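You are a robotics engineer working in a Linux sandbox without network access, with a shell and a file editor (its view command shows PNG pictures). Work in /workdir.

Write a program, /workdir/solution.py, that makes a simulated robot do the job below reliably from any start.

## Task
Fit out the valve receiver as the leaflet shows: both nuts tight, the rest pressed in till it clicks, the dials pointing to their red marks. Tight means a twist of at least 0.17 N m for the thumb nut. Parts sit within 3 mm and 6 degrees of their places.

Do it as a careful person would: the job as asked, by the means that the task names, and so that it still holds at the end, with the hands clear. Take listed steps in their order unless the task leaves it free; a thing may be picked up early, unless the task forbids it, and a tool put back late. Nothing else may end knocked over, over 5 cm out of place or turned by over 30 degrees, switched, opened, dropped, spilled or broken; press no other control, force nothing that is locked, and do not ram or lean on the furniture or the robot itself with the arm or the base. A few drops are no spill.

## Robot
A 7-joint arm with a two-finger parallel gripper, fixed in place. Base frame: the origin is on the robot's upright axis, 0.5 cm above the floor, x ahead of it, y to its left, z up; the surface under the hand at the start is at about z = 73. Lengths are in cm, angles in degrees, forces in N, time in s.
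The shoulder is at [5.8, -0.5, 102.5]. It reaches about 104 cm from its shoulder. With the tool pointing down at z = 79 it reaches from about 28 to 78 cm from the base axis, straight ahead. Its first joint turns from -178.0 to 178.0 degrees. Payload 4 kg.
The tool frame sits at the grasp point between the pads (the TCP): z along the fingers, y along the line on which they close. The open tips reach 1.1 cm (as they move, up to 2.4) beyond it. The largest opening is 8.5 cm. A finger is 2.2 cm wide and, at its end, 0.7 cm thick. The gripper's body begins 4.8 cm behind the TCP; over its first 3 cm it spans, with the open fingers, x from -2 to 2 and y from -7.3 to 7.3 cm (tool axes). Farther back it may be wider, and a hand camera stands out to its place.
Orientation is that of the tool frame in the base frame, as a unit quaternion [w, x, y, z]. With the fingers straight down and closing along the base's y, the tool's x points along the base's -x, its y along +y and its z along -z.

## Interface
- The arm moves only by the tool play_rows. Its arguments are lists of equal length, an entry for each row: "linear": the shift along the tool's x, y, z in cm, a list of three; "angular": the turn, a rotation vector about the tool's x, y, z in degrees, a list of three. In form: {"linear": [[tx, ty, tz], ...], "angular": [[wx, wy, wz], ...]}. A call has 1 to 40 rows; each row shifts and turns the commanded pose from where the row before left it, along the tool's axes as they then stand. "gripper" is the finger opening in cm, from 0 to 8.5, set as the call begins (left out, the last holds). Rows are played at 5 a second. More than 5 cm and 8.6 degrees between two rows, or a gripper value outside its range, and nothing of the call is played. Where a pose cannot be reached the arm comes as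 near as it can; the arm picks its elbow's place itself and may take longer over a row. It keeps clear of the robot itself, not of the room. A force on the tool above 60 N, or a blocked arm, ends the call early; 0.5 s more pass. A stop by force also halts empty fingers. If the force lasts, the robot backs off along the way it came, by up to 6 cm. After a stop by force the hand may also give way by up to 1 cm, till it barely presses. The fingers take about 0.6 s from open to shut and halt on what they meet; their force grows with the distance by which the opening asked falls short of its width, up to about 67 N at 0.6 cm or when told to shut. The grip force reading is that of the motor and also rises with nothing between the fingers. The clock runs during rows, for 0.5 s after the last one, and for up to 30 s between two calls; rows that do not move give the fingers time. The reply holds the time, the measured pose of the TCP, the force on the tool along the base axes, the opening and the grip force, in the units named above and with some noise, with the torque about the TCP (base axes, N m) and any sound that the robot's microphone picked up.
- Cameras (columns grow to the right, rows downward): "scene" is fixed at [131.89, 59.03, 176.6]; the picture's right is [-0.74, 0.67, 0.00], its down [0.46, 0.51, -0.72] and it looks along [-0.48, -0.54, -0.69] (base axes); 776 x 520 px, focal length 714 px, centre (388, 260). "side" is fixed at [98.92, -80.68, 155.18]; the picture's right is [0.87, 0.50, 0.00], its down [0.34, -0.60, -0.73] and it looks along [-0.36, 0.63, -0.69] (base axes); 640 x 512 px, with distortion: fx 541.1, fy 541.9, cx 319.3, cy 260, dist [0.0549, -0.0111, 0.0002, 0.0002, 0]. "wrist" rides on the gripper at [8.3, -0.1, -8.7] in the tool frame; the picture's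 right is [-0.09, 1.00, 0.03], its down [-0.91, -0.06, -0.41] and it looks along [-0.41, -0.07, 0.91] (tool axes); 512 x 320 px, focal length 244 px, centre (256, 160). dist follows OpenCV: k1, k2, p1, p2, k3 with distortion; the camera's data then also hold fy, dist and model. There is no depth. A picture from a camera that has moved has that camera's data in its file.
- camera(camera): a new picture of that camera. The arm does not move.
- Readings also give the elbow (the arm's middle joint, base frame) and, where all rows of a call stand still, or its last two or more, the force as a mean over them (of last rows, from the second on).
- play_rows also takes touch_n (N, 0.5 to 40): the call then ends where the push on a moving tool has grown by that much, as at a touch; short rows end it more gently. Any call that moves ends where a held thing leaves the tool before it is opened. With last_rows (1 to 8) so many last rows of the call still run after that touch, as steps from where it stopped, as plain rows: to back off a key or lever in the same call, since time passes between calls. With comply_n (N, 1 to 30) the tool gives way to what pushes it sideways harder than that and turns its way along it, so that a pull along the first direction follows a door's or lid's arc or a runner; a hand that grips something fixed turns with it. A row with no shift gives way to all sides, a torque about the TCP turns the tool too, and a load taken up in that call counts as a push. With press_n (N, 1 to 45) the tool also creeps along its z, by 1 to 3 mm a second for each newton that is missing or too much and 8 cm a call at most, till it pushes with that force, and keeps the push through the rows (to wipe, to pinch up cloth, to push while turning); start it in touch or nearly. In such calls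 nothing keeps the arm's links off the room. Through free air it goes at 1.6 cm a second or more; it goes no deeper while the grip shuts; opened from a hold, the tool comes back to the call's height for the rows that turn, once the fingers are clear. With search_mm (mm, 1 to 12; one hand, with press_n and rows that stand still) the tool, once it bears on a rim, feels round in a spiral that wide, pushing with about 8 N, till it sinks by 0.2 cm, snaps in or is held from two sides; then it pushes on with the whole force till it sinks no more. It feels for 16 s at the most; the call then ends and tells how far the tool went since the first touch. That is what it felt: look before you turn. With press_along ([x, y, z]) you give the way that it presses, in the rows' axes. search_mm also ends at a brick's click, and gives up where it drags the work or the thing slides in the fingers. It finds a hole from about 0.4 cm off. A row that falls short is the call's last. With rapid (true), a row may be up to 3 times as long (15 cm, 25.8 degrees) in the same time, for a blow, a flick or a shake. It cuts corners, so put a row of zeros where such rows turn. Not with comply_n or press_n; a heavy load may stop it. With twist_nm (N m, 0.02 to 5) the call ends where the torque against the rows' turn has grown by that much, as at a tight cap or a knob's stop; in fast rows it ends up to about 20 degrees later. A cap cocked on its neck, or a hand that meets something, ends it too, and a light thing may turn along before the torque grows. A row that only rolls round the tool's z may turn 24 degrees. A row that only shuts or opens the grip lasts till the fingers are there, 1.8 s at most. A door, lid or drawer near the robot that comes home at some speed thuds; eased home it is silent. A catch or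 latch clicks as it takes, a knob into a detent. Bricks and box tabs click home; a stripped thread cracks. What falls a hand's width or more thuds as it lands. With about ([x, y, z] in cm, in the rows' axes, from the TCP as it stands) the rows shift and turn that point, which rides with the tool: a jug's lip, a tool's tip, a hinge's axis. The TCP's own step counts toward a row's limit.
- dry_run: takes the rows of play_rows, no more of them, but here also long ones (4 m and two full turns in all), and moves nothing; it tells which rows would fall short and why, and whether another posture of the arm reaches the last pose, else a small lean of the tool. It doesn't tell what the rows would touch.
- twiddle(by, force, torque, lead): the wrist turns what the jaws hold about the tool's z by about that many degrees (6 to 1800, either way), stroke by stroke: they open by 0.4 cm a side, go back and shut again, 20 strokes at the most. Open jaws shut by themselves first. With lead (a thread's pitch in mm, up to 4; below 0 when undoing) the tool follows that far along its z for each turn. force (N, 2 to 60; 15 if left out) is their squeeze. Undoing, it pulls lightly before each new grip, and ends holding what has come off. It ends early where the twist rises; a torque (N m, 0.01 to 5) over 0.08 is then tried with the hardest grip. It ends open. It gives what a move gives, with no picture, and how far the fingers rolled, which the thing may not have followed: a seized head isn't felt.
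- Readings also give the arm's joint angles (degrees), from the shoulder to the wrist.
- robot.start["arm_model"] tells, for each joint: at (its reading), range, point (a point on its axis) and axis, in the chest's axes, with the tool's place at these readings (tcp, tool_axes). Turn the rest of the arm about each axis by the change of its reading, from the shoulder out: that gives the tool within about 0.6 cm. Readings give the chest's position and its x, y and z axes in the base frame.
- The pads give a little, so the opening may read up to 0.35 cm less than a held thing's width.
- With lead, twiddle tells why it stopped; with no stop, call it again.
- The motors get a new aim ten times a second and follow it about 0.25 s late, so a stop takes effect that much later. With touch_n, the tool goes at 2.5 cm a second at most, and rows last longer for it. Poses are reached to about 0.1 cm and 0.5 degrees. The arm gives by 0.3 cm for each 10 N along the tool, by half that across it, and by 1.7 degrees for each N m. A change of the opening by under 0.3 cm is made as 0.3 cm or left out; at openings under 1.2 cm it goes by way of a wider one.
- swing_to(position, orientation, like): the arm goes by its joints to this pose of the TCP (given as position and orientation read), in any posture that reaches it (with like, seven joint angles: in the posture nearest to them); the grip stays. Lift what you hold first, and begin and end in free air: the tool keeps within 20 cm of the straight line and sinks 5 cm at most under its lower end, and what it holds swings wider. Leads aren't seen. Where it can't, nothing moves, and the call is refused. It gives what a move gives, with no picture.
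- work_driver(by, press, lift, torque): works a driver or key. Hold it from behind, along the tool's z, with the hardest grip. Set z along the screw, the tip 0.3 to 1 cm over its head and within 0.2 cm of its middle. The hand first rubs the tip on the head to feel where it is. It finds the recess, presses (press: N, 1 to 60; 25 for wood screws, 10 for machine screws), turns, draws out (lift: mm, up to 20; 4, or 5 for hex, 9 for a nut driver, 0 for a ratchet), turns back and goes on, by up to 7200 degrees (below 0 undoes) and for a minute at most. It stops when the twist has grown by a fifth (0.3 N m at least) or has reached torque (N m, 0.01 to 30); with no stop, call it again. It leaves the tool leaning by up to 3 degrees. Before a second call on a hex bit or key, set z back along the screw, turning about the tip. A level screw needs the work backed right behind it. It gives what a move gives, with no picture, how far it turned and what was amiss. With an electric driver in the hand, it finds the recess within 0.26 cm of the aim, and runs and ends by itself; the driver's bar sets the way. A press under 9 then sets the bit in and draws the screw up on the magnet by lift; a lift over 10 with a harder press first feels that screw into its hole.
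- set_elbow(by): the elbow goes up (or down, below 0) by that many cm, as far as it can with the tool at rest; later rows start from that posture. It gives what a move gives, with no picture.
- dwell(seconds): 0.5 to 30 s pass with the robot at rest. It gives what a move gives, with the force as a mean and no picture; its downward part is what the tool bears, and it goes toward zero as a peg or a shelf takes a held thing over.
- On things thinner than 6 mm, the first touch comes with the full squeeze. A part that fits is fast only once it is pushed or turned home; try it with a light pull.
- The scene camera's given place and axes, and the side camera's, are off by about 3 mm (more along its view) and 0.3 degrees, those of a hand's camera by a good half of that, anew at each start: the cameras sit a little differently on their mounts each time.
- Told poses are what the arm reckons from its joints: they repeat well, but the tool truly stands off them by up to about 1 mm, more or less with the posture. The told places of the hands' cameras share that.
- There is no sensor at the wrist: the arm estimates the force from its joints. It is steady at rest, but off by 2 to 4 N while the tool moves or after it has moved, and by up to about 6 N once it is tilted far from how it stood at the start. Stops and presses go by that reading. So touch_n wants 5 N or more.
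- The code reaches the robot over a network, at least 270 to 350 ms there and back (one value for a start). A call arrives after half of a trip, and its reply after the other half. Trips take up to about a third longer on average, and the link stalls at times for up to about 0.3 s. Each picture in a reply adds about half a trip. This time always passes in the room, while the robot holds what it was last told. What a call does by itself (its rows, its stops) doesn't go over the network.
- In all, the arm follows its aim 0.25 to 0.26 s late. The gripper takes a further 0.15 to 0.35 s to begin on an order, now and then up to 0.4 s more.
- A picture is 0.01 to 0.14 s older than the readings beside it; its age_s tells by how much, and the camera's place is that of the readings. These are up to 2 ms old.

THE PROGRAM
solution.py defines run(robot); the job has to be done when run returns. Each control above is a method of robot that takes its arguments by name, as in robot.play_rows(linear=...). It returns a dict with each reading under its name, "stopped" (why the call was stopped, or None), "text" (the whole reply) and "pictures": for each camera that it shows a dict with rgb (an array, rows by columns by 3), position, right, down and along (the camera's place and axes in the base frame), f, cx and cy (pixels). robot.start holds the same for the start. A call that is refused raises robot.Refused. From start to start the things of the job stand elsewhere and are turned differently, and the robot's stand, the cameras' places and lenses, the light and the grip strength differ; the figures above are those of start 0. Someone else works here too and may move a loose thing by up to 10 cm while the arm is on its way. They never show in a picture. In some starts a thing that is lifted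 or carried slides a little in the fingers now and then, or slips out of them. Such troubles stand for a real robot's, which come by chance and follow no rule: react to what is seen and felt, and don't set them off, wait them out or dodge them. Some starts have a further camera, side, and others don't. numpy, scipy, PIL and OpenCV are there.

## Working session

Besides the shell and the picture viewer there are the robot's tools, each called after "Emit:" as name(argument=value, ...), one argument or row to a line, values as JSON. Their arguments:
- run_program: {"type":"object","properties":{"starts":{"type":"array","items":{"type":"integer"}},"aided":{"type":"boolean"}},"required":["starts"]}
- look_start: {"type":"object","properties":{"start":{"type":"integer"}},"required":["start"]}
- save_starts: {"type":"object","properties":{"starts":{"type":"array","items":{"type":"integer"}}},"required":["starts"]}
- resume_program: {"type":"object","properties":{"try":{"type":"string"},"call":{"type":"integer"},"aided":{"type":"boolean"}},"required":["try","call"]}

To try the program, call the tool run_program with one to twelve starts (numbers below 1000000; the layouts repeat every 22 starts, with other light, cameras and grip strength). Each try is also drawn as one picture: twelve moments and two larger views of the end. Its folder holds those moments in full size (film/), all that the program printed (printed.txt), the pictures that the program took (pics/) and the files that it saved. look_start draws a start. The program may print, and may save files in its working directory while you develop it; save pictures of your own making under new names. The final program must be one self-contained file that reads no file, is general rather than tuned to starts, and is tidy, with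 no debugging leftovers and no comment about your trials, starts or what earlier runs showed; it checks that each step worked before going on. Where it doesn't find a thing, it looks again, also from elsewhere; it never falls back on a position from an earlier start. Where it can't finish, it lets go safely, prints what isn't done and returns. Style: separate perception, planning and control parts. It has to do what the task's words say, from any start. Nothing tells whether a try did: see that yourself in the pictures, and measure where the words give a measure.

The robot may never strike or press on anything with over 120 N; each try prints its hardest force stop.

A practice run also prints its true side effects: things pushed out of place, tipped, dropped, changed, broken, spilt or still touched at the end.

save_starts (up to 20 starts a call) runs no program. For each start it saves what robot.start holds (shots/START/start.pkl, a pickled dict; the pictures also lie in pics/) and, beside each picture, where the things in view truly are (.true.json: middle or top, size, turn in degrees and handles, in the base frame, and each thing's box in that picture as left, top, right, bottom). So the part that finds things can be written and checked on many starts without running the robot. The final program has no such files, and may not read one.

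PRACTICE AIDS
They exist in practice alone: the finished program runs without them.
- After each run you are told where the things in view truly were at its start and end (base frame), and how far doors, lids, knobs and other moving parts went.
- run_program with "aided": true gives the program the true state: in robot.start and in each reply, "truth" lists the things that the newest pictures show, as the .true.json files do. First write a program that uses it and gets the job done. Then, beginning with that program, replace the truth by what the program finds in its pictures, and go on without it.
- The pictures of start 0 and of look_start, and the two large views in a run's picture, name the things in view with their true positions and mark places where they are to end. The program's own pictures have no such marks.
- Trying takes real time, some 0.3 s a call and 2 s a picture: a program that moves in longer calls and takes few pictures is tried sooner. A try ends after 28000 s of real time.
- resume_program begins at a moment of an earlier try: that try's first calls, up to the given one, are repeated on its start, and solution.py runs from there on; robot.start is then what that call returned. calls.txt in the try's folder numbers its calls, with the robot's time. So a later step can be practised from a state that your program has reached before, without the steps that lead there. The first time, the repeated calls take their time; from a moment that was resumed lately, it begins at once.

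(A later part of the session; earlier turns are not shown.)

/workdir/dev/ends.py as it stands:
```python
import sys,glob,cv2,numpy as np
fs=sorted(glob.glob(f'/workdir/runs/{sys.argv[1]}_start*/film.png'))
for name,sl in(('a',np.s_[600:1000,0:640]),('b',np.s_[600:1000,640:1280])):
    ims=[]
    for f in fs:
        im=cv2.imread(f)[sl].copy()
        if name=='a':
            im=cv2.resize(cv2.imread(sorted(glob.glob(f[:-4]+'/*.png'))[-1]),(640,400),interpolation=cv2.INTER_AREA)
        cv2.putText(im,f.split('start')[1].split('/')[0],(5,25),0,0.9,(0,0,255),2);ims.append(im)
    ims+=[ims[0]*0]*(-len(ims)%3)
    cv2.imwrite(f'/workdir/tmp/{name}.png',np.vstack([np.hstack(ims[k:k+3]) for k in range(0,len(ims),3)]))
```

Emit:
run_program(
  starts=[506,507,509,511,514,516,518,520,523,525,527,528],
  aided=false,
)

```text
start 506: the program ran to its end; ended at 3369 s after 1485 calls; force stops 0; side effects: none; picture: runs/041_start506/film.png
truly, at the start (base frame, cm): receiver cabinet middle [72.6, -12.7, 77.3], turned -1.0 degrees; iron transformer middle [42.2, 13.1, 75.6], turned 83.0 degrees; red valve middle [45.5, -51.3, 75.0], turned -164.0 degrees; gold valve middle [81.6, -42.6, 74.7], turned -14.0 degrees; silver valve middle [45.7, -32.0, 75.4], turned 172.0 degrees; green tuning coil middle [56.8, -45.0, 77.6], turned 90.0 degrees; orange tuning coil middle [58.9, -31.3, 74.5], turned 77.0 degrees; plug-in condenser middle [59.9, -48.1, 74.5], turned -62.0 degrees; plug-in condenser middle [46.8, -44.4, 74.5], turned 155.0 degrees; tuning dial middle [63.9, -0.8, 74.9], turned -63.0 degrees; tuning dial middle [64.2, 21.4, 74.9], turned -78.0 degrees; pilot light middle [45.8, -37.3, 74.5], turned 14.0 degrees; thumb nut middle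 [54.3, -2.2, 74.7], turned 46.0 degrees; thumb nut middle [58.4, 12.4, 74.7], turned 175.0 degrees; loudspeaker horn middle [53.9, 5.8, 77.0], turned 79.0 degrees; receiver leaflet middle [34.2, -14.1, 86.3], turned 90.0 degrees
truly, at the end (base frame, cm): receiver cabinet middle [58.1, -8.7, 77.4], turned 10.0 degrees; iron transformer middle [69.7, -6.6, 81.4], turned -170.0 degrees; red valve middle [51.9, -4.7, 83.7], turned -170.0 degrees; gold valve middle [57.2, -3.8, 83.7], turned -170.0 degrees; silver valve middle [62.5, -2.8, 83.7], turned -170.0 degrees; green tuning coil middle [45.7, -4.9, 83.1], turned 10.0 degrees; orange tuning coil middle [46.4, -8.8, 82.6], turned 10.0 degrees; plug-in condenser middle [60.7, -7.6, 81.3], turned 10.0 degrees; plug-in condenser middle [55.2, -8.6, 81.3], turned 10.0 degrees; tuning dial middle [60.6, -12.6, 80.6], turned 10.0 degrees; tuning dial middle [53.8, -13.9, 80.6], turned 10.0 degrees; pilot light middle [65.8, -11.7, 81.4], turned -162.0 degrees; thumb nut middle [70.6, -11.4, 80.6], turned -9.0 degrees; thumb nut middle [68.8, -1.7, 80.6], turned 75.0 degrees; loudspeaker horn middle [47.3, -15.6, 85.3], turned 9.0 degrees; receiver leaflet middle [31.7, -15.0, 86.3], turned 96.0 degrees
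Setback with the thumb nut: it has moved.
Setback with the gold valve: it did not go home.
Setback with the horn: it slipped out of the fingers.

start 507: the program ran to its end; ended at 2974 s after 1256 calls; force stops 0; side effects: none; picture: runs/041_start507/film.png
truly, at the start (base frame, cm): receiver cabinet middle [60.9, 4.2, 78.5], turned 83.0 degrees; iron transformer middle [54.4, 34.4, 77.0], turned 95.0 degrees; red valve middle [41.9, -30.2, 75.8], turned -122.0 degrees; gold valve middle [67.3, -31.8, 75.9], turned -27.0 degrees; silver valve middle [48.0, -16.3, 76.6], turned -91.0 degrees; green tuning coil middle [54.9, -25.0, 78.7], turned 83.0 degrees; orange tuning coil middle [65.8, -15.5, 75.7], turned 141.0 degrees; plug-in condenser middle [65.4, -23.5, 75.7], turned -55.0 degrees; plug-in condenser middle [57.0, -28.9, 75.7], turned 133.0 degrees; tuning dial middle [68.4, 22.0, 76.1], turned 110.0 degrees; tuning dial middle [69.3, 38.8, 75.8], turned -26.0 degrees; pilot light middle [66.5, -19.6, 75.7], turned 83.0 degrees; thumb nut middle [51.0, 15.7, 75.9], turned -94.0 degrees; thumb nut middle [62.0, 29.5, 75.9], turned 176.0 degrees; loudspeaker horn middle [53.2, 25.4, 78.3], turned 26.0 degrees; receiver leaflet middle [35.8, 6.1, 87.6], turned 83.0 degrees
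truly, at the end (base frame, cm): receiver cabinet middle [61.6, 4.2, 78.5], turned 83.0 degrees; iron transformer middle [63.1, 15.4, 82.3], turned 83.0 degrees; red valve middle [56.3, -0.3, 84.5], turned -97.0 degrees; gold valve middle [57.0, 4.8, 84.5], turned 83.0 degrees; silver valve middle [57.7, 10.0, 84.5], turned 83.0 degrees; green tuning coil middle [54.6, -5.9, 84.0], turned 83.0 degrees; orange tuning coil middle [58.4, -6.4, 83.4], turned 83.0 degrees; plug-in condenser middle [61.4, 6.9, 82.2], turned 82.0 degrees; plug-in condenser middle [60.8, 1.7, 82.3], turned 83.0 degrees; tuning dial middle [65.1, -1.1, 81.6], turned 83.0 degrees; tuning dial middle [66.0, 5.4, 81.6], turned 82.0 degrees; pilot light middle [66.6, 10.4, 82.3], turned -38.0 degrees; thumb nut middle [67.8, 14.9, 81.5], turned -137.0 degrees; thumb nut middle [58.4, 16.1, 81.5], turned -17.0 degrees; loudspeaker horn middle [64.9, -7.6, 86.0], turned 82.0 degrees; teal project board middle [58.8, 4.5, 76.6], turned 83.0 degrees
Setback with the condenser: it slipped out of the fingers.
Setback with the dial: it slipped out of the fingers.
Setback with the horn: the hand was stopped on its way down.
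Setback with the horn: it slipped out of the fingers.
Setback with the horn: it slipped out of the fingers.

start 509: the program ran to its end; ended at 2035 s after 889 calls; force stops 0; side effects: none; picture: runs/041_start509/film.png
truly, at the start (base frame, cm): receiver cabinet middle [67.5, -9.5, 77.8], turned 43.0 degrees; iron transformer middle [50.2, 21.6, 76.3], turned -73.0 degrees; red valve middle [54.2, -46.3, 75.4], turned 20.0 degrees; gold valve middle [62.7, -33.8, 75.9], turned 165.0 degrees; silver valve middle [53.9, -28.8, 78.5], turned 96.0 degrees; green tuning coil middle [61.8, -39.7, 78.0], turned 96.0 degrees; orange tuning coil middle [71.3, -25.9, 75.0], turned -113.0 degrees; plug-in condenser middle [72.2, -37.4, 74.9], turned -43.0 degrees; plug-in condenser middle [51.8, -39.7, 74.9], turned 140.0 degrees; tuning dial middle [69.3, 10.8, 75.1], turned -72.0 degrees; tuning dial middle [64.6, 19.3, 75.3], turned 106.0 degrees; pilot light middle [58.9, -41.6, 75.0], turned 33.0 degrees; thumb nut middle [66.0, 25.8, 75.1], turned 57.0 degrees; thumb nut middle [32.4, 14.0, 74.3], turned 79.0 degrees; loudspeaker horn middle [49.8, 11.0, 79.8], turned -174.0 degrees; receiver leaflet middle [35.8, -10.1, 86.7], turned 95.0 degrees
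truly, at the end (base frame, cm): receiver cabinet middle [67.7, -9.5, 77.8], turned 42.0 degrees; iron transformer middle [76.2, -1.8, 81.6], turned -138.0 degrees; red valve middle [60.6, -9.5, 83.9], turned -138.0 degrees; gold valve middle [64.5, -6.0, 83.9], turned 132.0 degrees; silver valve middle [68.4, -2.4, 83.9], turned 42.0 degrees; green tuning coil middle [55.6, -12.8, 83.4], turned -138.0 degrees; orange tuning coil middle [58.2, -15.6, 82.8], turned 42.0 degrees; plug-in condenser middle [65.3, -10.9, 81.6], turned 42.0 degrees; plug-in condenser middle [69.3, -7.3, 81.6], turned 42.0 degrees; tuning dial middle [71.8, -11.5, 80.9], turned 43.0 degrees; tuning dial middle [66.9, -16.0, 80.9], turned 41.0 degrees; pilot light middle [75.7, -8.0, 81.7], turned -149.0 degrees; thumb nut middle [73.0, 1.8, 80.9], turned 116.0 degrees; thumb nut middle [79.5, -5.3, 80.9], turned -143.0 degrees; loudspeaker horn middle [62.4, -20.8, 85.5], turned 42.0 degrees; teal project board middle [58.9, -9.6, 75.9], turned 96.0 degrees

start 511: the program ran to its end; ended at 2521 s after 1101 calls; force stops 0; side effects: none; picture: runs/041_start511/film.png
truly, at the start (base frame, cm): receiver cabinet middle [61.6, -32.4, 77.9], turned 15.0 degrees; iron transformer middle [55.0, -0.1, 76.4], turned 74.0 degrees; red valve middle [62.8, -57.0, 76.0], turned 12.0 degrees; gold valve middle [46.1, -52.2, 78.6], turned -91.0 degrees; silver valve middle [51.2, -46.3, 75.9], turned 138.0 degrees; green tuning coil middle [52.1, -57.9, 78.0], turned 84.0 degrees; orange tuning coil middle [55.0, -53.2, 75.1], turned -155.0 degrees; plug-in condenser middle [39.8, -60.7, 74.9], turned -58.0 degrees; plug-in condenser middle [71.4, -50.4, 74.3],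 turned 77.0 degrees; tuning dial middle [65.4, -10.1, 75.4], turned -65.0 degrees; tuning dial middle [63.1, 2.5, 75.4], turned 37.0 degrees; pilot light middle [60.3, -68.2, 74.4], turned -75.0 degrees; thumb nut middle [58.7, -11.0, 75.3], turned 18.0 degrees; thumb nut middle [58.5, -7.0, 75.3], turned 20.0 degrees; loudspeaker horn middle [50.5, -7.3, 79.8], turned 174.0 degrees; purple t-shirt middle [49.8, 20.9, 77.0], its own corners (two of the hem, then the upper outer ends) [[57.4, 20.4, 73.8], [50.6, 20.7, 73.8], [47.0, 30.7, 73.8], [55.3, 12.2, 73.8]], the middle of its top edge [40.3, 24.0, 74.0], 21% lying open
truly, at the end (base frame, cm): receiver cabinet middle [61.8, -32.4, 77.9], turned 15.0 degrees; iron transformer middle [72.6, -29.5, 81.6], turned -165.0 degrees; red valve middle [55.6, -29.2, 83.8], turned -165.0 degrees; gold valve middle [60.6, -27.9, 83.8], turned -75.0 degrees; silver valve middle [65.5, -26.6, 83.8], turned 15.0 degrees; green tuning coil middle [49.9, -29.8, 83.3], turned 16.0 degrees; orange tuning coil middle [50.8, -33.4, 82.7], turned 15.0 degrees; plug-in condenser middle [64.2, -31.2, 81.5], turned 15.0 degrees; plug-in condenser middle [59.1, -32.5, 81.5], turned 15.0 degrees; tuning dial middle [58.2, -37.6, 80.9], turned 16.0 degrees; tuning dial middle [64.5, -35.9, 80.9], turned 15.0 degrees; pilot light middle [69.3, -34.6, 81.6], turned -129.0 degrees; thumb nut middle [71.4, -25.0, 80.9], turned 7.0 degrees; thumb nut middle [73.8, -34.0, 80.9], turned -139.0 degrees; loudspeaker horn middle [52.2, -39.8, 85.3], turned 15.0 degrees; receiver leaflet middle [33.9, -26.0, 86.9], turned 83.0 degrees
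Setback with the pilot light: it slipped out of the fingers.

start 514: the program ran to its end; ended at 2207 s after 970 calls; force stops 0; side effects: none; picture: runs/041_start514/film.png
truly, at the start (base frame, cm): receiver cabinet middle [67.6, 12.4, 78.6], turned 88.0 degrees; iron transformer middle [58.7, 42.4, 77.0], turned -83.0 degrees; red valve middle [52.9, -22.5, 76.2], turned -83.0 degrees; gold valve middle [51.6, -12.8, 75.9], turned 162.0 degrees; silver valve middle [75.2, -16.7, 76.5], turned 55.0 degrees; green tuning coil middle [65.4, -19.1, 78.8], turned 91.0 degrees; orange tuning coil middle [77.5, -23.9, 75.4], turned 94.0 degrees; plug-in condenser middle [65.7, -13.7, 75.6], turned 99.0 degrees; plug-in condenser middle [60.3, -10.5, 75.6], turned 148.0 degrees; tuning dial middle [71.5, 32.6, 76.0], turned -118.0 degrees; tuning dial middle [70.7, 45.0, 76.0], turned -170.0 degrees; pilot light middle [68.1, -20.4, 75.7], turned -158.0 degrees; thumb nut middle [54.1, 18.2, 75.8], turned 80.0 degrees; thumb nut middle [46.9, 41.1, 75.0], turned -8.0 degrees; loudspeaker horn middle [57.0, 33.8, 80.6], turned -179.0 degrees; receiver leaflet middle [42.1, 11.5, 87.4], turned 91.0 degrees
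truly, at the end (base frame, cm): receiver cabinet middle [68.6, 12.4, 78.6], turned 89.0 degrees; iron transformer middle [68.8, 24.3, 82.5], turned -91.0 degrees; red valve middle [63.5, 7.1, 84.9], turned -91.0 degrees; gold valve middle [63.7, 12.5, 84.9], turned -91.0 degrees; silver valve middle [63.8, 17.9, 84.9], turned 179.0 degrees; green tuning coil middle [62.5, 1.0, 84.3], turned 89.0 degrees; orange tuning coil middle [66.4, 1.0, 83.7], turned 89.0 degrees; plug-in condenser middle [67.9, 9.6, 82.4], turned 89.0 degrees; plug-in condenser middle [68.0, 15.2, 82.4], turned 88.0 degrees; tuning dial middle [73.0, 14.1, 81.7], turned 89.0 degrees; tuning dial middle [72.8, 7.2, 81.7], turned 89.0 degrees; pilot light middle [73.1, 19.4, 82.5], turned -104.0 degrees; thumb nut middle [73.7, 24.2, 81.7], turned 132.0 degrees; thumb nut middle [63.8, 24.3, 81.7], turned 152.0 degrees; loudspeaker horn middle [73.3, 0.5, 86.4], turned 89.0 degrees; teal project board middle [65.1, 12.1, 76.6], turned 91.0 degrees

start 516: the program ran to its end; ended at 2344 s after 988 calls; force stops 0; side effects: none; picture: runs/041_start516/film.png
truly, at the start (base frame, cm): receiver cabinet middle [60.3, -6.0, 78.5], turned 93.0 degrees; iron transformer middle [42.7, 24.6, 76.9], turned -79.0 degrees; red valve middle [59.7, -43.4, 75.7], turned -44.0 degrees; gold valve middle [51.8, -43.0, 76.1], turned 14.0 degrees; silver valve middle [48.6, -36.8, 76.3], turned -118.0 degrees; green tuning coil middle [59.8, -36.7, 78.6], turned 96.0 degrees; orange tuning coil middle [59.6, -23.4, 76.4], turned -22.0 degrees; plug-in condenser middle [70.3, -41.5, 74.8], turned -83.0 degrees; plug-in condenser middle [70.4, -38.3, 75.6], turned 2.0 degrees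; tuning dial middle [65.8, 14.1, 76.0], turned -166.0 degrees; tuning dial middle [56.2, 26.4, 76.0], turned -177.0 degrees; pilot light middle [57.8, -30.3, 75.6], turned -102.0 degrees; thumb nut middle [48.4, 0.6, 75.8], turned 24.0 degrees; thumb nut middle [60.2, 31.2, 75.0], turned -21.0 degrees; loudspeaker horn middle [48.0, 13.8, 80.4], turned -174.0 degrees; receiver leaflet middle [34.4, -8.9, 87.4], turned 96.0 degrees
truly, at the end (base frame, cm): receiver cabinet middle [60.8, -5.9, 78.5], turned 93.0 degrees; iron transformer middle [60.2, 5.6, 82.3], turned -87.0 degrees; red valve middle [56.2, -11.4, 84.5], turned -87.0 degrees; gold valve middle [56.0, -6.2, 84.6], turned 93.0 degrees; silver valve middle [55.6, -0.8, 84.6], turned 93.0 degrees; green tuning coil middle [55.6, -17.3, 84.0], turned -87.0 degrees; orange tuning coil middle [59.5, -17.1, 83.4], turned -87.0 degrees; plug-in condenser middle [60.0, -3.2, 82.2], turned 93.0 degrees; plug-in condenser middle [60.3, -8.6, 82.2], turned 94.0 degrees; tuning dial middle [64.9, -3.9, 81.5], turned 93.0 degrees; tuning dial middle [65.2, -10.6, 81.5], turned 93.0 degrees; pilot light middle [64.6, 1.2, 82.3], turned -43.0 degrees; thumb nut middle [55.3, 5.3, 81.5], turned -114.0 degrees; thumb nut middle [64.9, 5.9, 81.5], turned -180.0 degrees; loudspeaker horn middle [66.2, -17.1, 86.1], turned 93.0 degrees; teal project board middle [57.1, -6.7, 76.5], turned 96.0 degrees
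Setback with the condenser: it slipped out of the fingers.

start 518: the program ran to its end; ended at 2010 s after 864 calls; force stops 0; side effects: none; picture: runs/041_start518/film.png
truly, at the start (base frame, cm): receiver cabinet middle [60.5, 3.4, 77.8], turned 1.0 degrees; iron transformer middle [54.4, 32.9, 76.4], turned 91.0 degrees; red valve middle [50.0, -26.0, 76.0], turned -68.0 degrees; gold valve middle [39.4, -30.3, 75.2], turned -16.0 degrees; silver valve middle [70.0, -18.5, 75.7], turned -11.0 degrees; green tuning coil middle [58.1, -27.4, 78.0], turned 91.0 degrees; orange tuning coil middle [66.1, -35.0, 74.4], turned -158.0 degrees; plug-in condenser middle [69.8, -30.6, 74.9], turned 77.0 degrees; plug-in condenser middle [56.2, -35.0, 74.3], turned -50.0 degrees; tuning dial middle [70.0, 21.1, 75.1], turned 18.0 degrees; tuning dial middle [65.2, 33.0, 75.4], turned 86.0 degrees; pilot light middle [54.3, -27.8, 75.1], turned 165.0 degrees; thumb nut middle [60.4, 15.4, 75.3], turned -8.0 degrees; thumb nut middle [33.4, 30.0, 74.5], turned 95.0 degrees; loudspeaker horn middle [50.2, 22.4, 77.6], turned 4.0 degrees; receiver leaflet middle [35.0, 1.4, 86.9], turned 91.0 degrees
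truly, at the end (base frame, cm): receiver cabinet middle [60.7, 3.3, 77.8], turned 1.0 degrees; iron transformer middle [71.8, 3.4, 81.5], turned 1.0 degrees; red valve middle [55.5, 7.9, 83.9], turned 91.0 degrees; gold valve middle [60.6, 8.0, 83.7], turned 1.0 degrees; silver valve middle [65.7, 8.0, 83.7], turned -89.0 degrees; green tuning coil middle [49.8, 8.8, 83.2], turned -179.0 degrees; orange tuning coil middle [49.9, 5.1, 82.7], turned 0.0 degrees; plug-in condenser middle [63.2, 3.9, 81.5], turned -179.0 degrees; plug-in condenser middle [58.1, 3.9, 81.5], turned 1.0 degrees; tuning dial middle [62.4, -0.7, 80.8], turned 1.0 degrees; tuning dial middle [55.9, -0.8, 80.8], turned 0.0 degrees; pilot light middle [67.4, -0.7, 81.6], turned -136.0 degrees; thumb nut middle [71.7, 8.1, 80.8], turned -113.0 degrees; thumb nut middle [71.8, -1.2, 80.8], turned -90.0 degrees; loudspeaker horn middle [49.6, -1.4, 85.2], turned 1.0 degrees; receiver leaflet middle [35.0, 1.4, 86.9], turned 91.0 degrees

start 520: the program ran to its end; ended at 1904 s after 871 calls; force stops 0; side effects: none; picture: runs/041_start520/film.png
truly, at the start (base frame, cm): receiver cabinet middle [52.0, 36.8, 78.0], turned -131.0 degrees; iron transformer middle [75.8, 22.4, 76.5], turned -52.0 degrees; red valve middle [25.9, 68.7, 75.4], turned 92.0 degrees; gold valve middle [37.9, 68.9, 76.1], turned -5.0 degrees; silver valve middle [41.1, 60.7, 76.1], turned -18.0 degrees; green tuning coil middle [31.0, 62.5, 78.2], turned -45.0 degrees; orange tuning coil middle [17.9, 60.5, 74.5], turned -104.0 degrees; plug-in condenser middle [26.0, 53.0, 75.2], turned -37.0 degrees; plug-in condenser middle [28.1, 49.9, 75.2], turned 152.0 degrees; tuning dial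 middle [60.8, 24.1, 75.6], turned 108.0 degrees; tuning dial middle [76.5, 9.6, 74.8], turned -106.0 degrees; pilot light middle [24.6, 56.2, 75.2], turned 117.0 degrees; thumb nut middle [63.9, 12.0, 75.0], turned -47.0 degrees; thumb nut middle [71.2, 24.9, 75.4], turned 57.0 degrees; loudspeaker horn middle [71.0, 32.2, 79.9], turned 45.0 degrees
truly, at the end (base frame, cm): receiver cabinet middle [52.0, 36.8, 78.0], turned -131.0 degrees; iron transformer middle [44.7, 28.4, 81.7], turned 48.0 degrees; red valve middle [58.9, 37.6, 83.9], turned -131.0 degrees; gold valve middle [55.4, 33.8, 83.9], turned -41.0 degrees; silver valve middle [52.1, 29.9, 83.9], turned -131.0 degrees; green tuning coil middle [63.2, 41.3, 83.4], turned 49.0 degrees; orange tuning coil middle [60.4, 43.7, 82.8], turned 48.0 degrees; plug-in condenser middle [54.1, 38.4, 81.6], turned -131.0 degrees; plug-in condenser middle [50.7, 34.5, 81.6], turned 49.0 degrees; tuning dial middle [47.8, 38.2, 81.0], turned -132.0 degrees; tuning dial middle [52.1, 43.1, 81.0], turned -132.0 degrees; pilot light middle [44.5, 34.5, 81.7], turned 51.0 degrees; thumb nut middle [41.2, 31.5, 81.0], turned -137.0 degrees; thumb nut middle [48.2, 25.4, 81.0], turned -105.0 degrees; loudspeaker horn middle [55.8, 48.2, 85.4], turned -131.0 degrees; receiver leaflet middle [67.6, 58.0, 87.1], turned -45.0 degrees
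Setback with the thumb nut: it slipped out of the fingers.

start 523: the program ran to its end; ended at 2559 s after 1112 calls; force stops 0; side effects: none; picture: runs/041_start523/film.png
truly, at the start (base frame, cm): receiver cabinet middle [65.2, -23.4, 78.6], turned -173.0 degrees; iron transformer middle [48.0, 12.9, 77.1], turned 65.0 degrees; red valve middle [44.6, -55.2, 76.2], turned -6.0 degrees; gold valve middle [45.6, -43.8, 79.3], turned -95.0 degrees; silver valve middle [39.3, -44.5, 76.2], turned 80.0 degrees; green tuning coil middle [51.6, -49.4, 78.7], turned 85.0 degrees; orange tuning coil middle [39.3, -55.3, 75.1], turned -110.0 degrees; plug-in condenser middle [62.2, -51.3, 75.8], turned 178.0 degrees; plug-in condenser middle [56.5, -41.9, 75.8], turned 97.0 degrees; tuning dial middle [68.2, -8.4, 75.8], turned 56.0 degrees; tuning dial middle [62.3, 15.2, 75.4], turned -142.0 degrees; pilot light middle [57.9, -56.4, 75.1], turned -54.0 degrees; thumb nut middle [60.3, -9.5, 76.0], turned -95.0 degrees; thumb nut middle [58.6, 1.3, 76.0], turned -29.0 degrees; loudspeaker horn middle [49.5, 0.7, 80.5], turned 175.0 degrees; purple t-shirt middle [48.5, 29.1, 77.8], its own corners (two of the hem, then the upper outer ends) [[56.1, 28.7, 74.6], [49.4, 29.0, 74.6], [45.7, 38.9, 74.5], [54.1, 20.5, 74.5]], the middle of its top edge [39.0, 32.1, 74.7], 21% lying open
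truly, at the end (base frame, cm): receiver cabinet middle [64.2, -24.6, 78.6], turned 165.0 degrees; iron transformer middle [53.5, -21.8, 82.3], turned 165.0 degrees; red valve middle [68.1, -30.3, 84.5], turned 165.0 degrees; gold valve middle [63.1, -29.1, 84.4], turned -105.0 degrees; silver valve middle [58.1, -27.8, 84.5], turned -15.0 degrees; green tuning coil middle [73.2, -32.7, 83.9], turned 166.0 degrees; orange tuning coil middle [74.1, -29.1, 83.4], turned 166.0 degrees; plug-in condenser middle [66.6, -25.8, 82.2], turned -14.0 degrees; plug-in condenser middle [61.6, -24.5, 82.2], turned -15.0 degrees; tuning dial middle [69.9, -21.9, 81.5], turned 165.0 degrees; tuning dial middle [63.6, -20.2, 81.5], turned 165.0 degrees; pilot light middle [58.8, -19.0, 82.3], turned 165.0 degrees; thumb nut middle [52.3, -26.2, 81.5], turned -138.0 degrees; thumb nut middle [54.7, -17.3, 81.5], turned -5.0 degrees; loudspeaker horn middle [76.2, -22.9, 85.9], turned 165.0 degrees; teal project board middle [54.2, -20.4, 76.7], turned 85.0 degrees
Setback with the transformer: it slipped out of the fingers.
Setback with the thumb nut: it slipped out of the fingers.
Setback with the thumb nut: it is not between the fingers.
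Setback with the dial: it slipped out of the fingers.
Setback with the silver valve: it slipped out of the fingers.
Setback with the horn: it did not go home.

start 525: the program ran to its end; ended at 2058 s after 904 calls; force stops 0; side effects: none; picture: runs/041_start525/film.png
truly, at the start (base frame, cm): receiver cabinet middle [67.5, -7.3, 78.7], turned -87.0 degrees; iron transformer middle [55.5, 21.9, 77.1], turned 94.0 degrees; red valve middle [41.2, -44.0, 75.9], turned 55.0 degrees; gold valve middle [40.5, -34.8, 75.9], turned -105.0 degrees; silver valve middle [71.5, -33.2, 76.2], turned 104.0 degrees; green tuning coil middle [58.2, -38.8, 78.9], turned 90.0 degrees; orange tuning coil middle [58.7, -45.5, 75.4], turned -155.0 degrees; plug-in condenser middle [57.5, -24.9, 75.8], turned 169.0 degrees; plug-in condenser middle [70.6, -43.2, 75.2], turned 67.0 degrees; tuning dial middle [70.7, 12.6, 75.9], turned -66.0 degrees; tuning dial middle [62.1, 15.6, 76.2], turned -64.0 degrees; pilot light middle [65.4, -36.6, 75.8], turned -94.0 degrees; thumb nut middle [48.7, -1.4, 76.0], turned -111.0 degrees; thumb nut middle [60.5, 33.9, 75.2], turned 104.0 degrees; loudspeaker horn middle [51.2, 13.4, 80.7], turned 180.0 degrees; receiver leaflet middle [35.6, -8.2, 87.6], turned 90.0 degrees
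truly, at the end (base frame, cm): receiver cabinet middle [67.8, -7.1, 78.7], turned -89.0 degrees; iron transformer middle [68.1, -18.8, 82.6], turned 92.0 degrees; red valve middle [72.5, -1.7, 84.9], turned -89.0 degrees; gold valve middle [72.6, -7.0, 84.9], turned -89.0 degrees; silver valve middle [72.7, -12.3, 84.9], turned -179.0 degrees; green tuning coil middle [73.3, 4.2, 84.3], turned 91.0 degrees; orange tuning coil middle [69.5, 4.2, 83.7], turned 91.0 degrees; plug-in condenser middle [68.4, -9.8, 82.5], turned 91.0 degrees; plug-in condenser middle [68.3, -4.4, 82.5], turned 91.0 degrees; tuning dial middle [63.5, -9.0, 81.8], turned -90.0 degrees; tuning dial middle [63.4, -2.2, 81.8], turned -88.0 degrees; pilot light middle [63.7, -14.2, 82.6], turned 55.0 degrees; thumb nut middle [63.2, -18.9, 81.8], turned -50.0 degrees; thumb nut middle [72.9, -18.7, 81.8], turned -113.0 degrees; loudspeaker horn middle [62.7, 4.4, 86.4], turned -88.0 degrees; teal project board middle [58.3, -8.2, 76.7], turned 90.0 degrees
Setback with the thumb nut: it has moved.

start 527: the program ran to its end; ended at 2126 s after 933 calls; force stops 0; side effects: none; picture: runs/041_start527/film.png
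truly, at the start (base frame, cm): receiver cabinet middle [55.9, 32.6, 78.5], turned 131.0 degrees; iron transformer middle [26.8, 48.0, 76.9], turned 149.0 degrees; red valve middle [80.8, 23.9, 75.7], turned 38.0 degrees; gold valve middle [79.2, 0.7, 75.7], turned 39.0 degrees; silver valve middle [72.8, 14.6, 76.5], turned 0.0 degrees; green tuning coil middle [72.5, 4.6, 78.5], turned -65.0 degrees; orange tuning coil middle [69.5, -7.4, 75.1], turned -146.0 degrees; plug-in condenser middle [73.9, -3.1, 74.8], turned 159.0 degrees; plug-in condenser middle [81.7, 14.2, 75.6], turned 140.0 degrees; tuning dial middle [46.4, 51.6, 76.0], turned -43.0 degrees; tuning dial middle [31.8, 58.8, 75.6], turned -42.0 degrees; pilot light middle [41.9, 30.6, 75.6], turned 44.0 degrees; thumb nut middle [43.1, 45.6, 75.8], turned 102.0 degrees; thumb nut middle [33.2, 54.4, 75.8], turned -89.0 degrees; loudspeaker horn middle [35.0, 41.2, 80.5], turned -139.0 degrees; purple t-shirt middle [14.8, 59.5, 77.5], its own corners (two of the hem, then the upper outer ends) [[20.3, 64.7, 74.3], [15.5, 60.0, 74.2], [5.8, 64.2, 74.2], [24.9, 57.5, 74.2]], the middle of its top edge [6.0, 54.7, 74.4], 21% lying open
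truly, at the end (base frame, cm): receiver cabinet middle [56.1, 32.8, 78.5], turned 131.0 degrees; iron transformer middle [48.5, 41.7, 82.4], turned -49.0 degrees; red valve middle [55.8, 25.6, 84.7], turned -49.0 degrees; gold valve middle [52.4, 29.6, 84.7], turned 131.0 degrees; silver valve middle [48.9, 33.6, 84.7], turned 131.0 degrees; green tuning coil middle [59.0, 20.4, 84.1], turned -49.0 degrees; orange tuning coil middle [62.0, 22.9, 83.6], turned 131.0 degrees; plug-in condenser middle [57.4, 30.3, 82.3], turned 131.0 degrees; plug-in condenser middle [53.9, 34.5, 82.3], turned 131.0 degrees; tuning dial middle [62.6, 31.8, 81.6], turned 130.0 degrees; tuning dial middle [58.2, 36.9, 81.6], turned 131.0 degrees; pilot light middle [54.7, 40.9, 82.4], turned 104.0 degrees; thumb nut middle [44.7, 38.5, 81.6], turned -20.0 degrees; thumb nut middle [52.1, 44.8, 81.6], turned -84.0 degrees; loudspeaker horn middle [67.4, 27.1, 86.3], turned 131.0 degrees; teal project board middle [54.5, 29.5, 76.5], turned 131.0 degrees
Setback with the condenser: it slipped out of the fingers.
Setback with the condenser: it slipped out of the fingers.
Setback with the pilot light: it has moved.

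start 528: the program ran to its end; ended at 2668 s after 1250 calls; force stops 0; side effects: none; picture: runs/041_start528/film.png
truly, at the start (base frame, cm): receiver cabinet middle [72.7, -12.7, 77.3], turned -1.0 degrees; iron transformer middle [42.2, 13.1, 75.6], turned 82.0 degrees; red valve middle [45.4, -51.9, 74.9], turned -167.0 degrees; gold valve middle [76.1, -42.8, 74.6], turned 171.0 degrees; silver valve middle [45.7, -32.1, 75.4], turned 171.0 degrees; green tuning coil middle [56.8, -45.0, 77.6], turned 90.0 degrees; orange tuning coil middle [58.9, -31.3, 74.5], turned 77.0 degrees; plug-in condenser middle [60.0, -48.1, 74.5], turned -62.0 degrees; plug-in condenser middle [46.8, -44.5, 74.5], turned 157.0 degrees; tuning dial middle [63.9, -0.8, 74.9], turned -63.0 degrees; tuning dial middle [64.2, 21.4, 74.9], turned -78.0 degrees; pilot light middle [46.1, -36.8, 74.5], turned -5.0 degrees; thumb nut middle [54.3, -2.2, 74.7], turned 46.0 degrees; thumb nut middle [58.4, 12.4, 74.7], turned 175.0 degrees; loudspeaker horn middle [53.9, 5.8, 77.0], turned 79.0 degrees; purple t-shirt middle [46.3, 34.7, 76.4], its own corners (two of the hem, then the upper outer ends) [[53.8, 35.0, 73.2], [47.1, 34.6, 73.1], [42.5, 44.1, 73.1], [52.7, 26.6, 73.1]], the middle of its top edge [36.5, 36.8, 73.3], 21% lying open
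truly, at the end (base frame, cm): receiver cabinet middle [73.3, -12.9, 77.2], turned 0.0 degrees; iron transformer middle [85.3, -12.8, 80.7], turned -180.0 degrees; red valve middle [68.2, -7.9, 83.7], turned -180.0 degrees; gold valve middle [73.5, -7.8, 83.5], turned 90.0 degrees; silver valve middle [79.0, -7.8, 83.3], turned 0.0 degrees; green tuning coil middle [62.0, -7.0, 83.4], turned -180.0 degrees; orange tuning coil middle [62.0, -10.9, 82.8], turned 0.0 degrees; plug-in condenser middle [76.2, -12.3, 81.0], turned 0.0 degrees; plug-in condenser middle [70.7, -12.3, 81.2], turned 0.0 degrees; tuning dial middle [75.2, -17.2, 80.3], turned 1.0 degrees; tuning dial middle [68.3, -17.2, 80.6], turned 0.0 degrees; pilot light middle [80.5, -17.2, 80.9], turned -111.0 degrees; thumb nut middle [85.2, -17.7, 79.9], turned 147.0 degrees; thumb nut middle [85.2, -7.9, 79.9], turned 100.0 degrees; loudspeaker horn middle [61.8, -17.8, 85.6], turned 0.0 degrees; teal project board middle [56.6, -14.0, 75.5], turned 90.0 degrees
```

```bash
cd /workdir && cat > tmp/end041.txt <<'E'
506: 58.1 -8.7 77.4 10; 69.7 -6.6 81.4 -170; 51.9 -4.7 83.7 -170; 57.2 -3.8 83.7 -170; 62.5 -2.8 83.7 -170; 45.7 -4.9 83.1 10; 46.4 -8.8 82.6 10; 60.7 -7.6 81.3 10; 55.2 -8.6 81.3 10; 60.6 -12.6 80.6 10; 53.8 -13.9 80.6 10; 65.8 -11.7 81.4 -162; 70.6 -11.4 80.6 -9; 68.8 -1.7 80.6 75; 47.3 -15.6 85.3 9
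507: 61.6 4.2 78.5 83; 63.1 15.4 82.3 83; 56.3 -0.3 84.5 -97; 57.0 4.8 84.5 83; 57.7 10.0 84.5 83; 54.6 -5.9 84.0 83; 58.4 -6.4 83.4 83; 61.4 6.9 82.2 82; 60.8 1.7 82.3 83; 65.1 -1.1 81.6 83; 66.0 5.4 81.6 82; 66.6 10.4 82.3 -38; 67.8 14.9 81.5 -137; 58.4 16.1 81.5 -17; 64.9 -7.6 86.0 82
509: 67.7 -9.5 77.8 42; 76.2 -1.8 81.6 -138; 60.6 -9.5 83.9 -138; 64.5 -6.0 83.9 132; 68.4 -2.4 83.9 42; 55.6 -12.8 83.4 -138; 58.2 -15.6 82.8 42; 65.3 -10.9 81.6 42; 69.3 -7.3 81.6 42; 71.8 -11.5 80.9 43; 66.9 -16.0 80.9 41; 75.7 -8.0 81.7 -149; 73.0 1.8 80.9 116; 79.5 -5.3 80.9 -143; 62.4 -20.8 85.5 42
511: 61.8 -32.4 77.9 15; 72.6 -29.5 81.6 -165; 55.6 -29.2 83.8 -165; 60.6 -27.9 83.8 -75; 65.5 -26.6 83.8 15; 49.9 -29.8 83.3 16; 50.8 -33.4 82.7 15; 64.2 -31.2 81.5 15; 59.1 -32.5 81.5 15; 58.2 -37.6 80.9 16; 64.5 -35.9 80.9 15; 69.3 -34.6 81.6 -129; 71.4 -25.0 80.9 7; 73.8 -34.0 80.9 -139; 52.2 -39.8 85.3 15
514: 68.6 12.4 78.6 89; 68.8 24.3 82.5 -91; 63.5 7.1 84.9 -91; 63.7 12.5 84.9 -91; 63.8 17.9 84.9 179; 62.5 1.0 84.3 89; 66.4 1.0 83.7 89; 67.9 9.6 82.4 89; 68.0 15.2 82.4 88; 73.0 14.1 81.7 89; 72.8 7.2 81.7 89; 73.1 19.4 82.5 -104; 73.7 24.2 81.7 132; 63.8 24.3 81.7 152; 73.3 0.5 86.4 89
516: 60.8 -5.9 78.5 93; 60.2 5.6 82.3 -87; 56.2 -11.4 84.5 -87; 56.0 -6.2 84.6 93; 55.6 -0.8 84.6 93; 55.6 -17.3 84.0 -87; 59.5 -17.1 83.4 -87; 60.0 -3.2 82.2 93; 60.3 -8.6 82.2 94; 64.9 -3.9 81.5 93; 65.2 -10.6 81.5 93; 64.6 1.2 82.3 -43; 55.3 5.3 81.5 -114; 64.9 5.9 81.5 -180; 66.2 -17.1 86.1 93
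518: 60.7 3.3 77.8 1; 71.8 3.4 81.5 1; 55.5 7.9 83.9 91; 60.6 8.0 83.7 1; 65.7 8.0 83.7 -89; 49.8 8.8 83.2 -179; 49.9 5.1 82.7 0; 63.2 3.9 81.5 -179; 58.1 3.9 81.5 1; 62.4 -0.7 80.8 1; 55.9 -0.8 80.8 0; 67.4 -0.7 81.6 -136; 71.7 8.1 80.8 -113; 71.8 -1.2 80.8 -90; 49.6 -1.4 85.2 1
520: 52.0 36.8 78.0 -131; 44.7 28.4 81.7 48; 58.9 37.6 83.9 -131; 55.4 33.8 83.9 -41; 52.1 29.9 83.9 -131; 63.2 41.3 83.4 49; 60.4 43.7 82.8 48; 54.1 38.4 81.6 -131; 50.7 34.5 81.6 49; 47.8 38.2 81.0 -132; 52.1 43.1 81.0 -132; 44.5 34.5 81.7 51; 41.2 31.5 81.0 -137; 48.2 25.4 81.0 -105; 55.8 48.2 85.4 -131
523: 64.2 -24.6 78.6 165; 53.5 -21.8 82.3 165; 68.1 -30.3 84.5 165; 63.1 -29.1 84.4 -105; 58.1 -27.8 84.5 -15; 73.2 -32.7 83.9 166; 74.1 -29.1 83.4 166; 66.6 -25.8 82.2 -14; 61.6 -24.5 82.2 -15; 69.9 -21.9 81.5 165; 63.6 -20.2 81.5 165; 58.8 -19.0 82.3 165; 52.3 -26.2 81.5 -138; 54.7 -17.3 81.5 -5; 76.2 -22.9 85.9 165
525: 67.8 -7.1 78.7 -89; 68.1 -18.8 82.6 92; 72.5 -1.7 84.9 -89; 72.6 -7.0 84.9 -89; 72.7 -12.3 84.9 -179; 73.3 4.2 84.3 91; 69.5 4.2 83.7 91; 68.4 -9.8 82.5 91; 68.3 -4.4 82.5 91; 63.5 -9.0 81.8 -90; 63.4 -2.2 81.8 -88; 63.7 -14.2 82.6 55; 63.2 -18.9 81.8 -50; 72.9 -18.7 81.8 -113; 62.7 4.4 86.4 -88
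527: 56.1 32.8 78.5 131; 48.5 41.7 82.4 -49; 55.8 25.6 84.7 -49; 52.4 29.6 84.7 131; 48.9 33.6 84.7 131; 59.0 20.4 84.1 -49; 62.0 22.9 83.6 131; 57.4 30.3 82.3 131; 53.9 34.5 82.3 131; 62.6 31.8 81.6 130; 58.2 36.9 81.6 131; 54.7 40.9 82.4 104; 44.7 38.5 81.6 -20; 52.1 44.8 81.6 -84; 67.4 27.1 86.3 131
528: 73.3 -12.9 77.2 0; 85.3 -12.8 80.7 -180; 68.2 -7.9 83.7 -180; 73.5 -7.8 83.5 90; 79.0 -7.8 83.3 0; 62.0 -7.0 83.4 -180; 62.0 -10.9 82.8 0; 76.2 -12.3 81.0 0; 70.7 -12.3 81.2 0; 75.2 -17.2 80.3 1; 68.3 -17.2 80.6 0; 80.5 -17.2 80.9 -111; 85.2 -17.7 79.9 147; 85.2 -7.9 79.9 100; 61.8 -17.8 85.6 0
E
python dev/endcheck.py tmp/end041.txt; cat runs/041_start*/printed.txt | grep -v Setback; cat runs/041_start*/printed.txt | grep -c slipped; python dev/ends.py 041
```

```text
506 size 0.999 tilt 0.3 worst place 0.08 cm (red) worst turn 1 (horn) dials [0. 0.] nut dz [-0.    0.02]
507 size 0.954 tilt 0.1 worst place 0.11 cm (c1) worst turn 1 (c2) dials [ 0. -1.] nut dz [-0.02 -0.02]
509 size 0.971 tilt 0.2 worst place 0.07 cm (trafo) worst turn 1 (d1) dials [-1.  1.] nut dz [0.02 0.03]
511 size 0.943 tilt 0.2 worst place 0.06 cm (c2) worst turn 1 (green) dials [1. 0.] nut dz [0.03 0.03]
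514 size 0.999 tilt 0.2 worst place 0.06 cm (silver) worst turn 1 (c2) dials [0. 0.] nut dz [ 0.02 -0.04]
516 size 0.971 tilt 0.1 worst place 0.11 cm (silver) worst turn 1 (c1) dials [0. 0.] nut dz [-0.01 -0.02]
518 size 0.938 tilt 0.0 worst place 0.15 cm (red) worst turn 1 (orange) dials [-1.  0.] nut dz [0.02 0.  ]
520 size 0.936 tilt 0.1 worst place 0.09 cm (red) worst turn 1 (trafo) dials [-1. -1.] nut dz [0.04 0.03]
523 size 0.936 tilt 0.2 worst place 0.15 cm (red) worst turn 1 (green) dials [0. 0.] nut dz [-0.02 -0.05]
525 size 0.981 tilt 0.2 worst place 0.07 cm (silver) worst turn 1 (trafo) dials [ 1. -1.] nut dz [ 0.   -0.03]
527 size 0.987 tilt 0.1 worst place 0.08 cm (silver) worst turn 1 (d1) dials [-1.  0.] nut dz [-0.  0.]
528 size 0.999 tilt 2.3 worst place 0.12 cm (gold) worst turn 1 (d2) dials [0. 1.] nut dz [-0.01  0.02]
heights over cabinet middle {'cab': 0.0, 'trafo': 3.94, 'red': 6.31, 'gold': 6.3, 'silver': 6.3, 'green': 5.75, 'orange': 5.15, 'c1': 3.88, 'c2': 3.87, 'd1': 3.17, 'd2': 3.16, 'pilot': 3.96, 'n1': 3.13, 'n2': 3.15, 'horn': 7.9}
14
```

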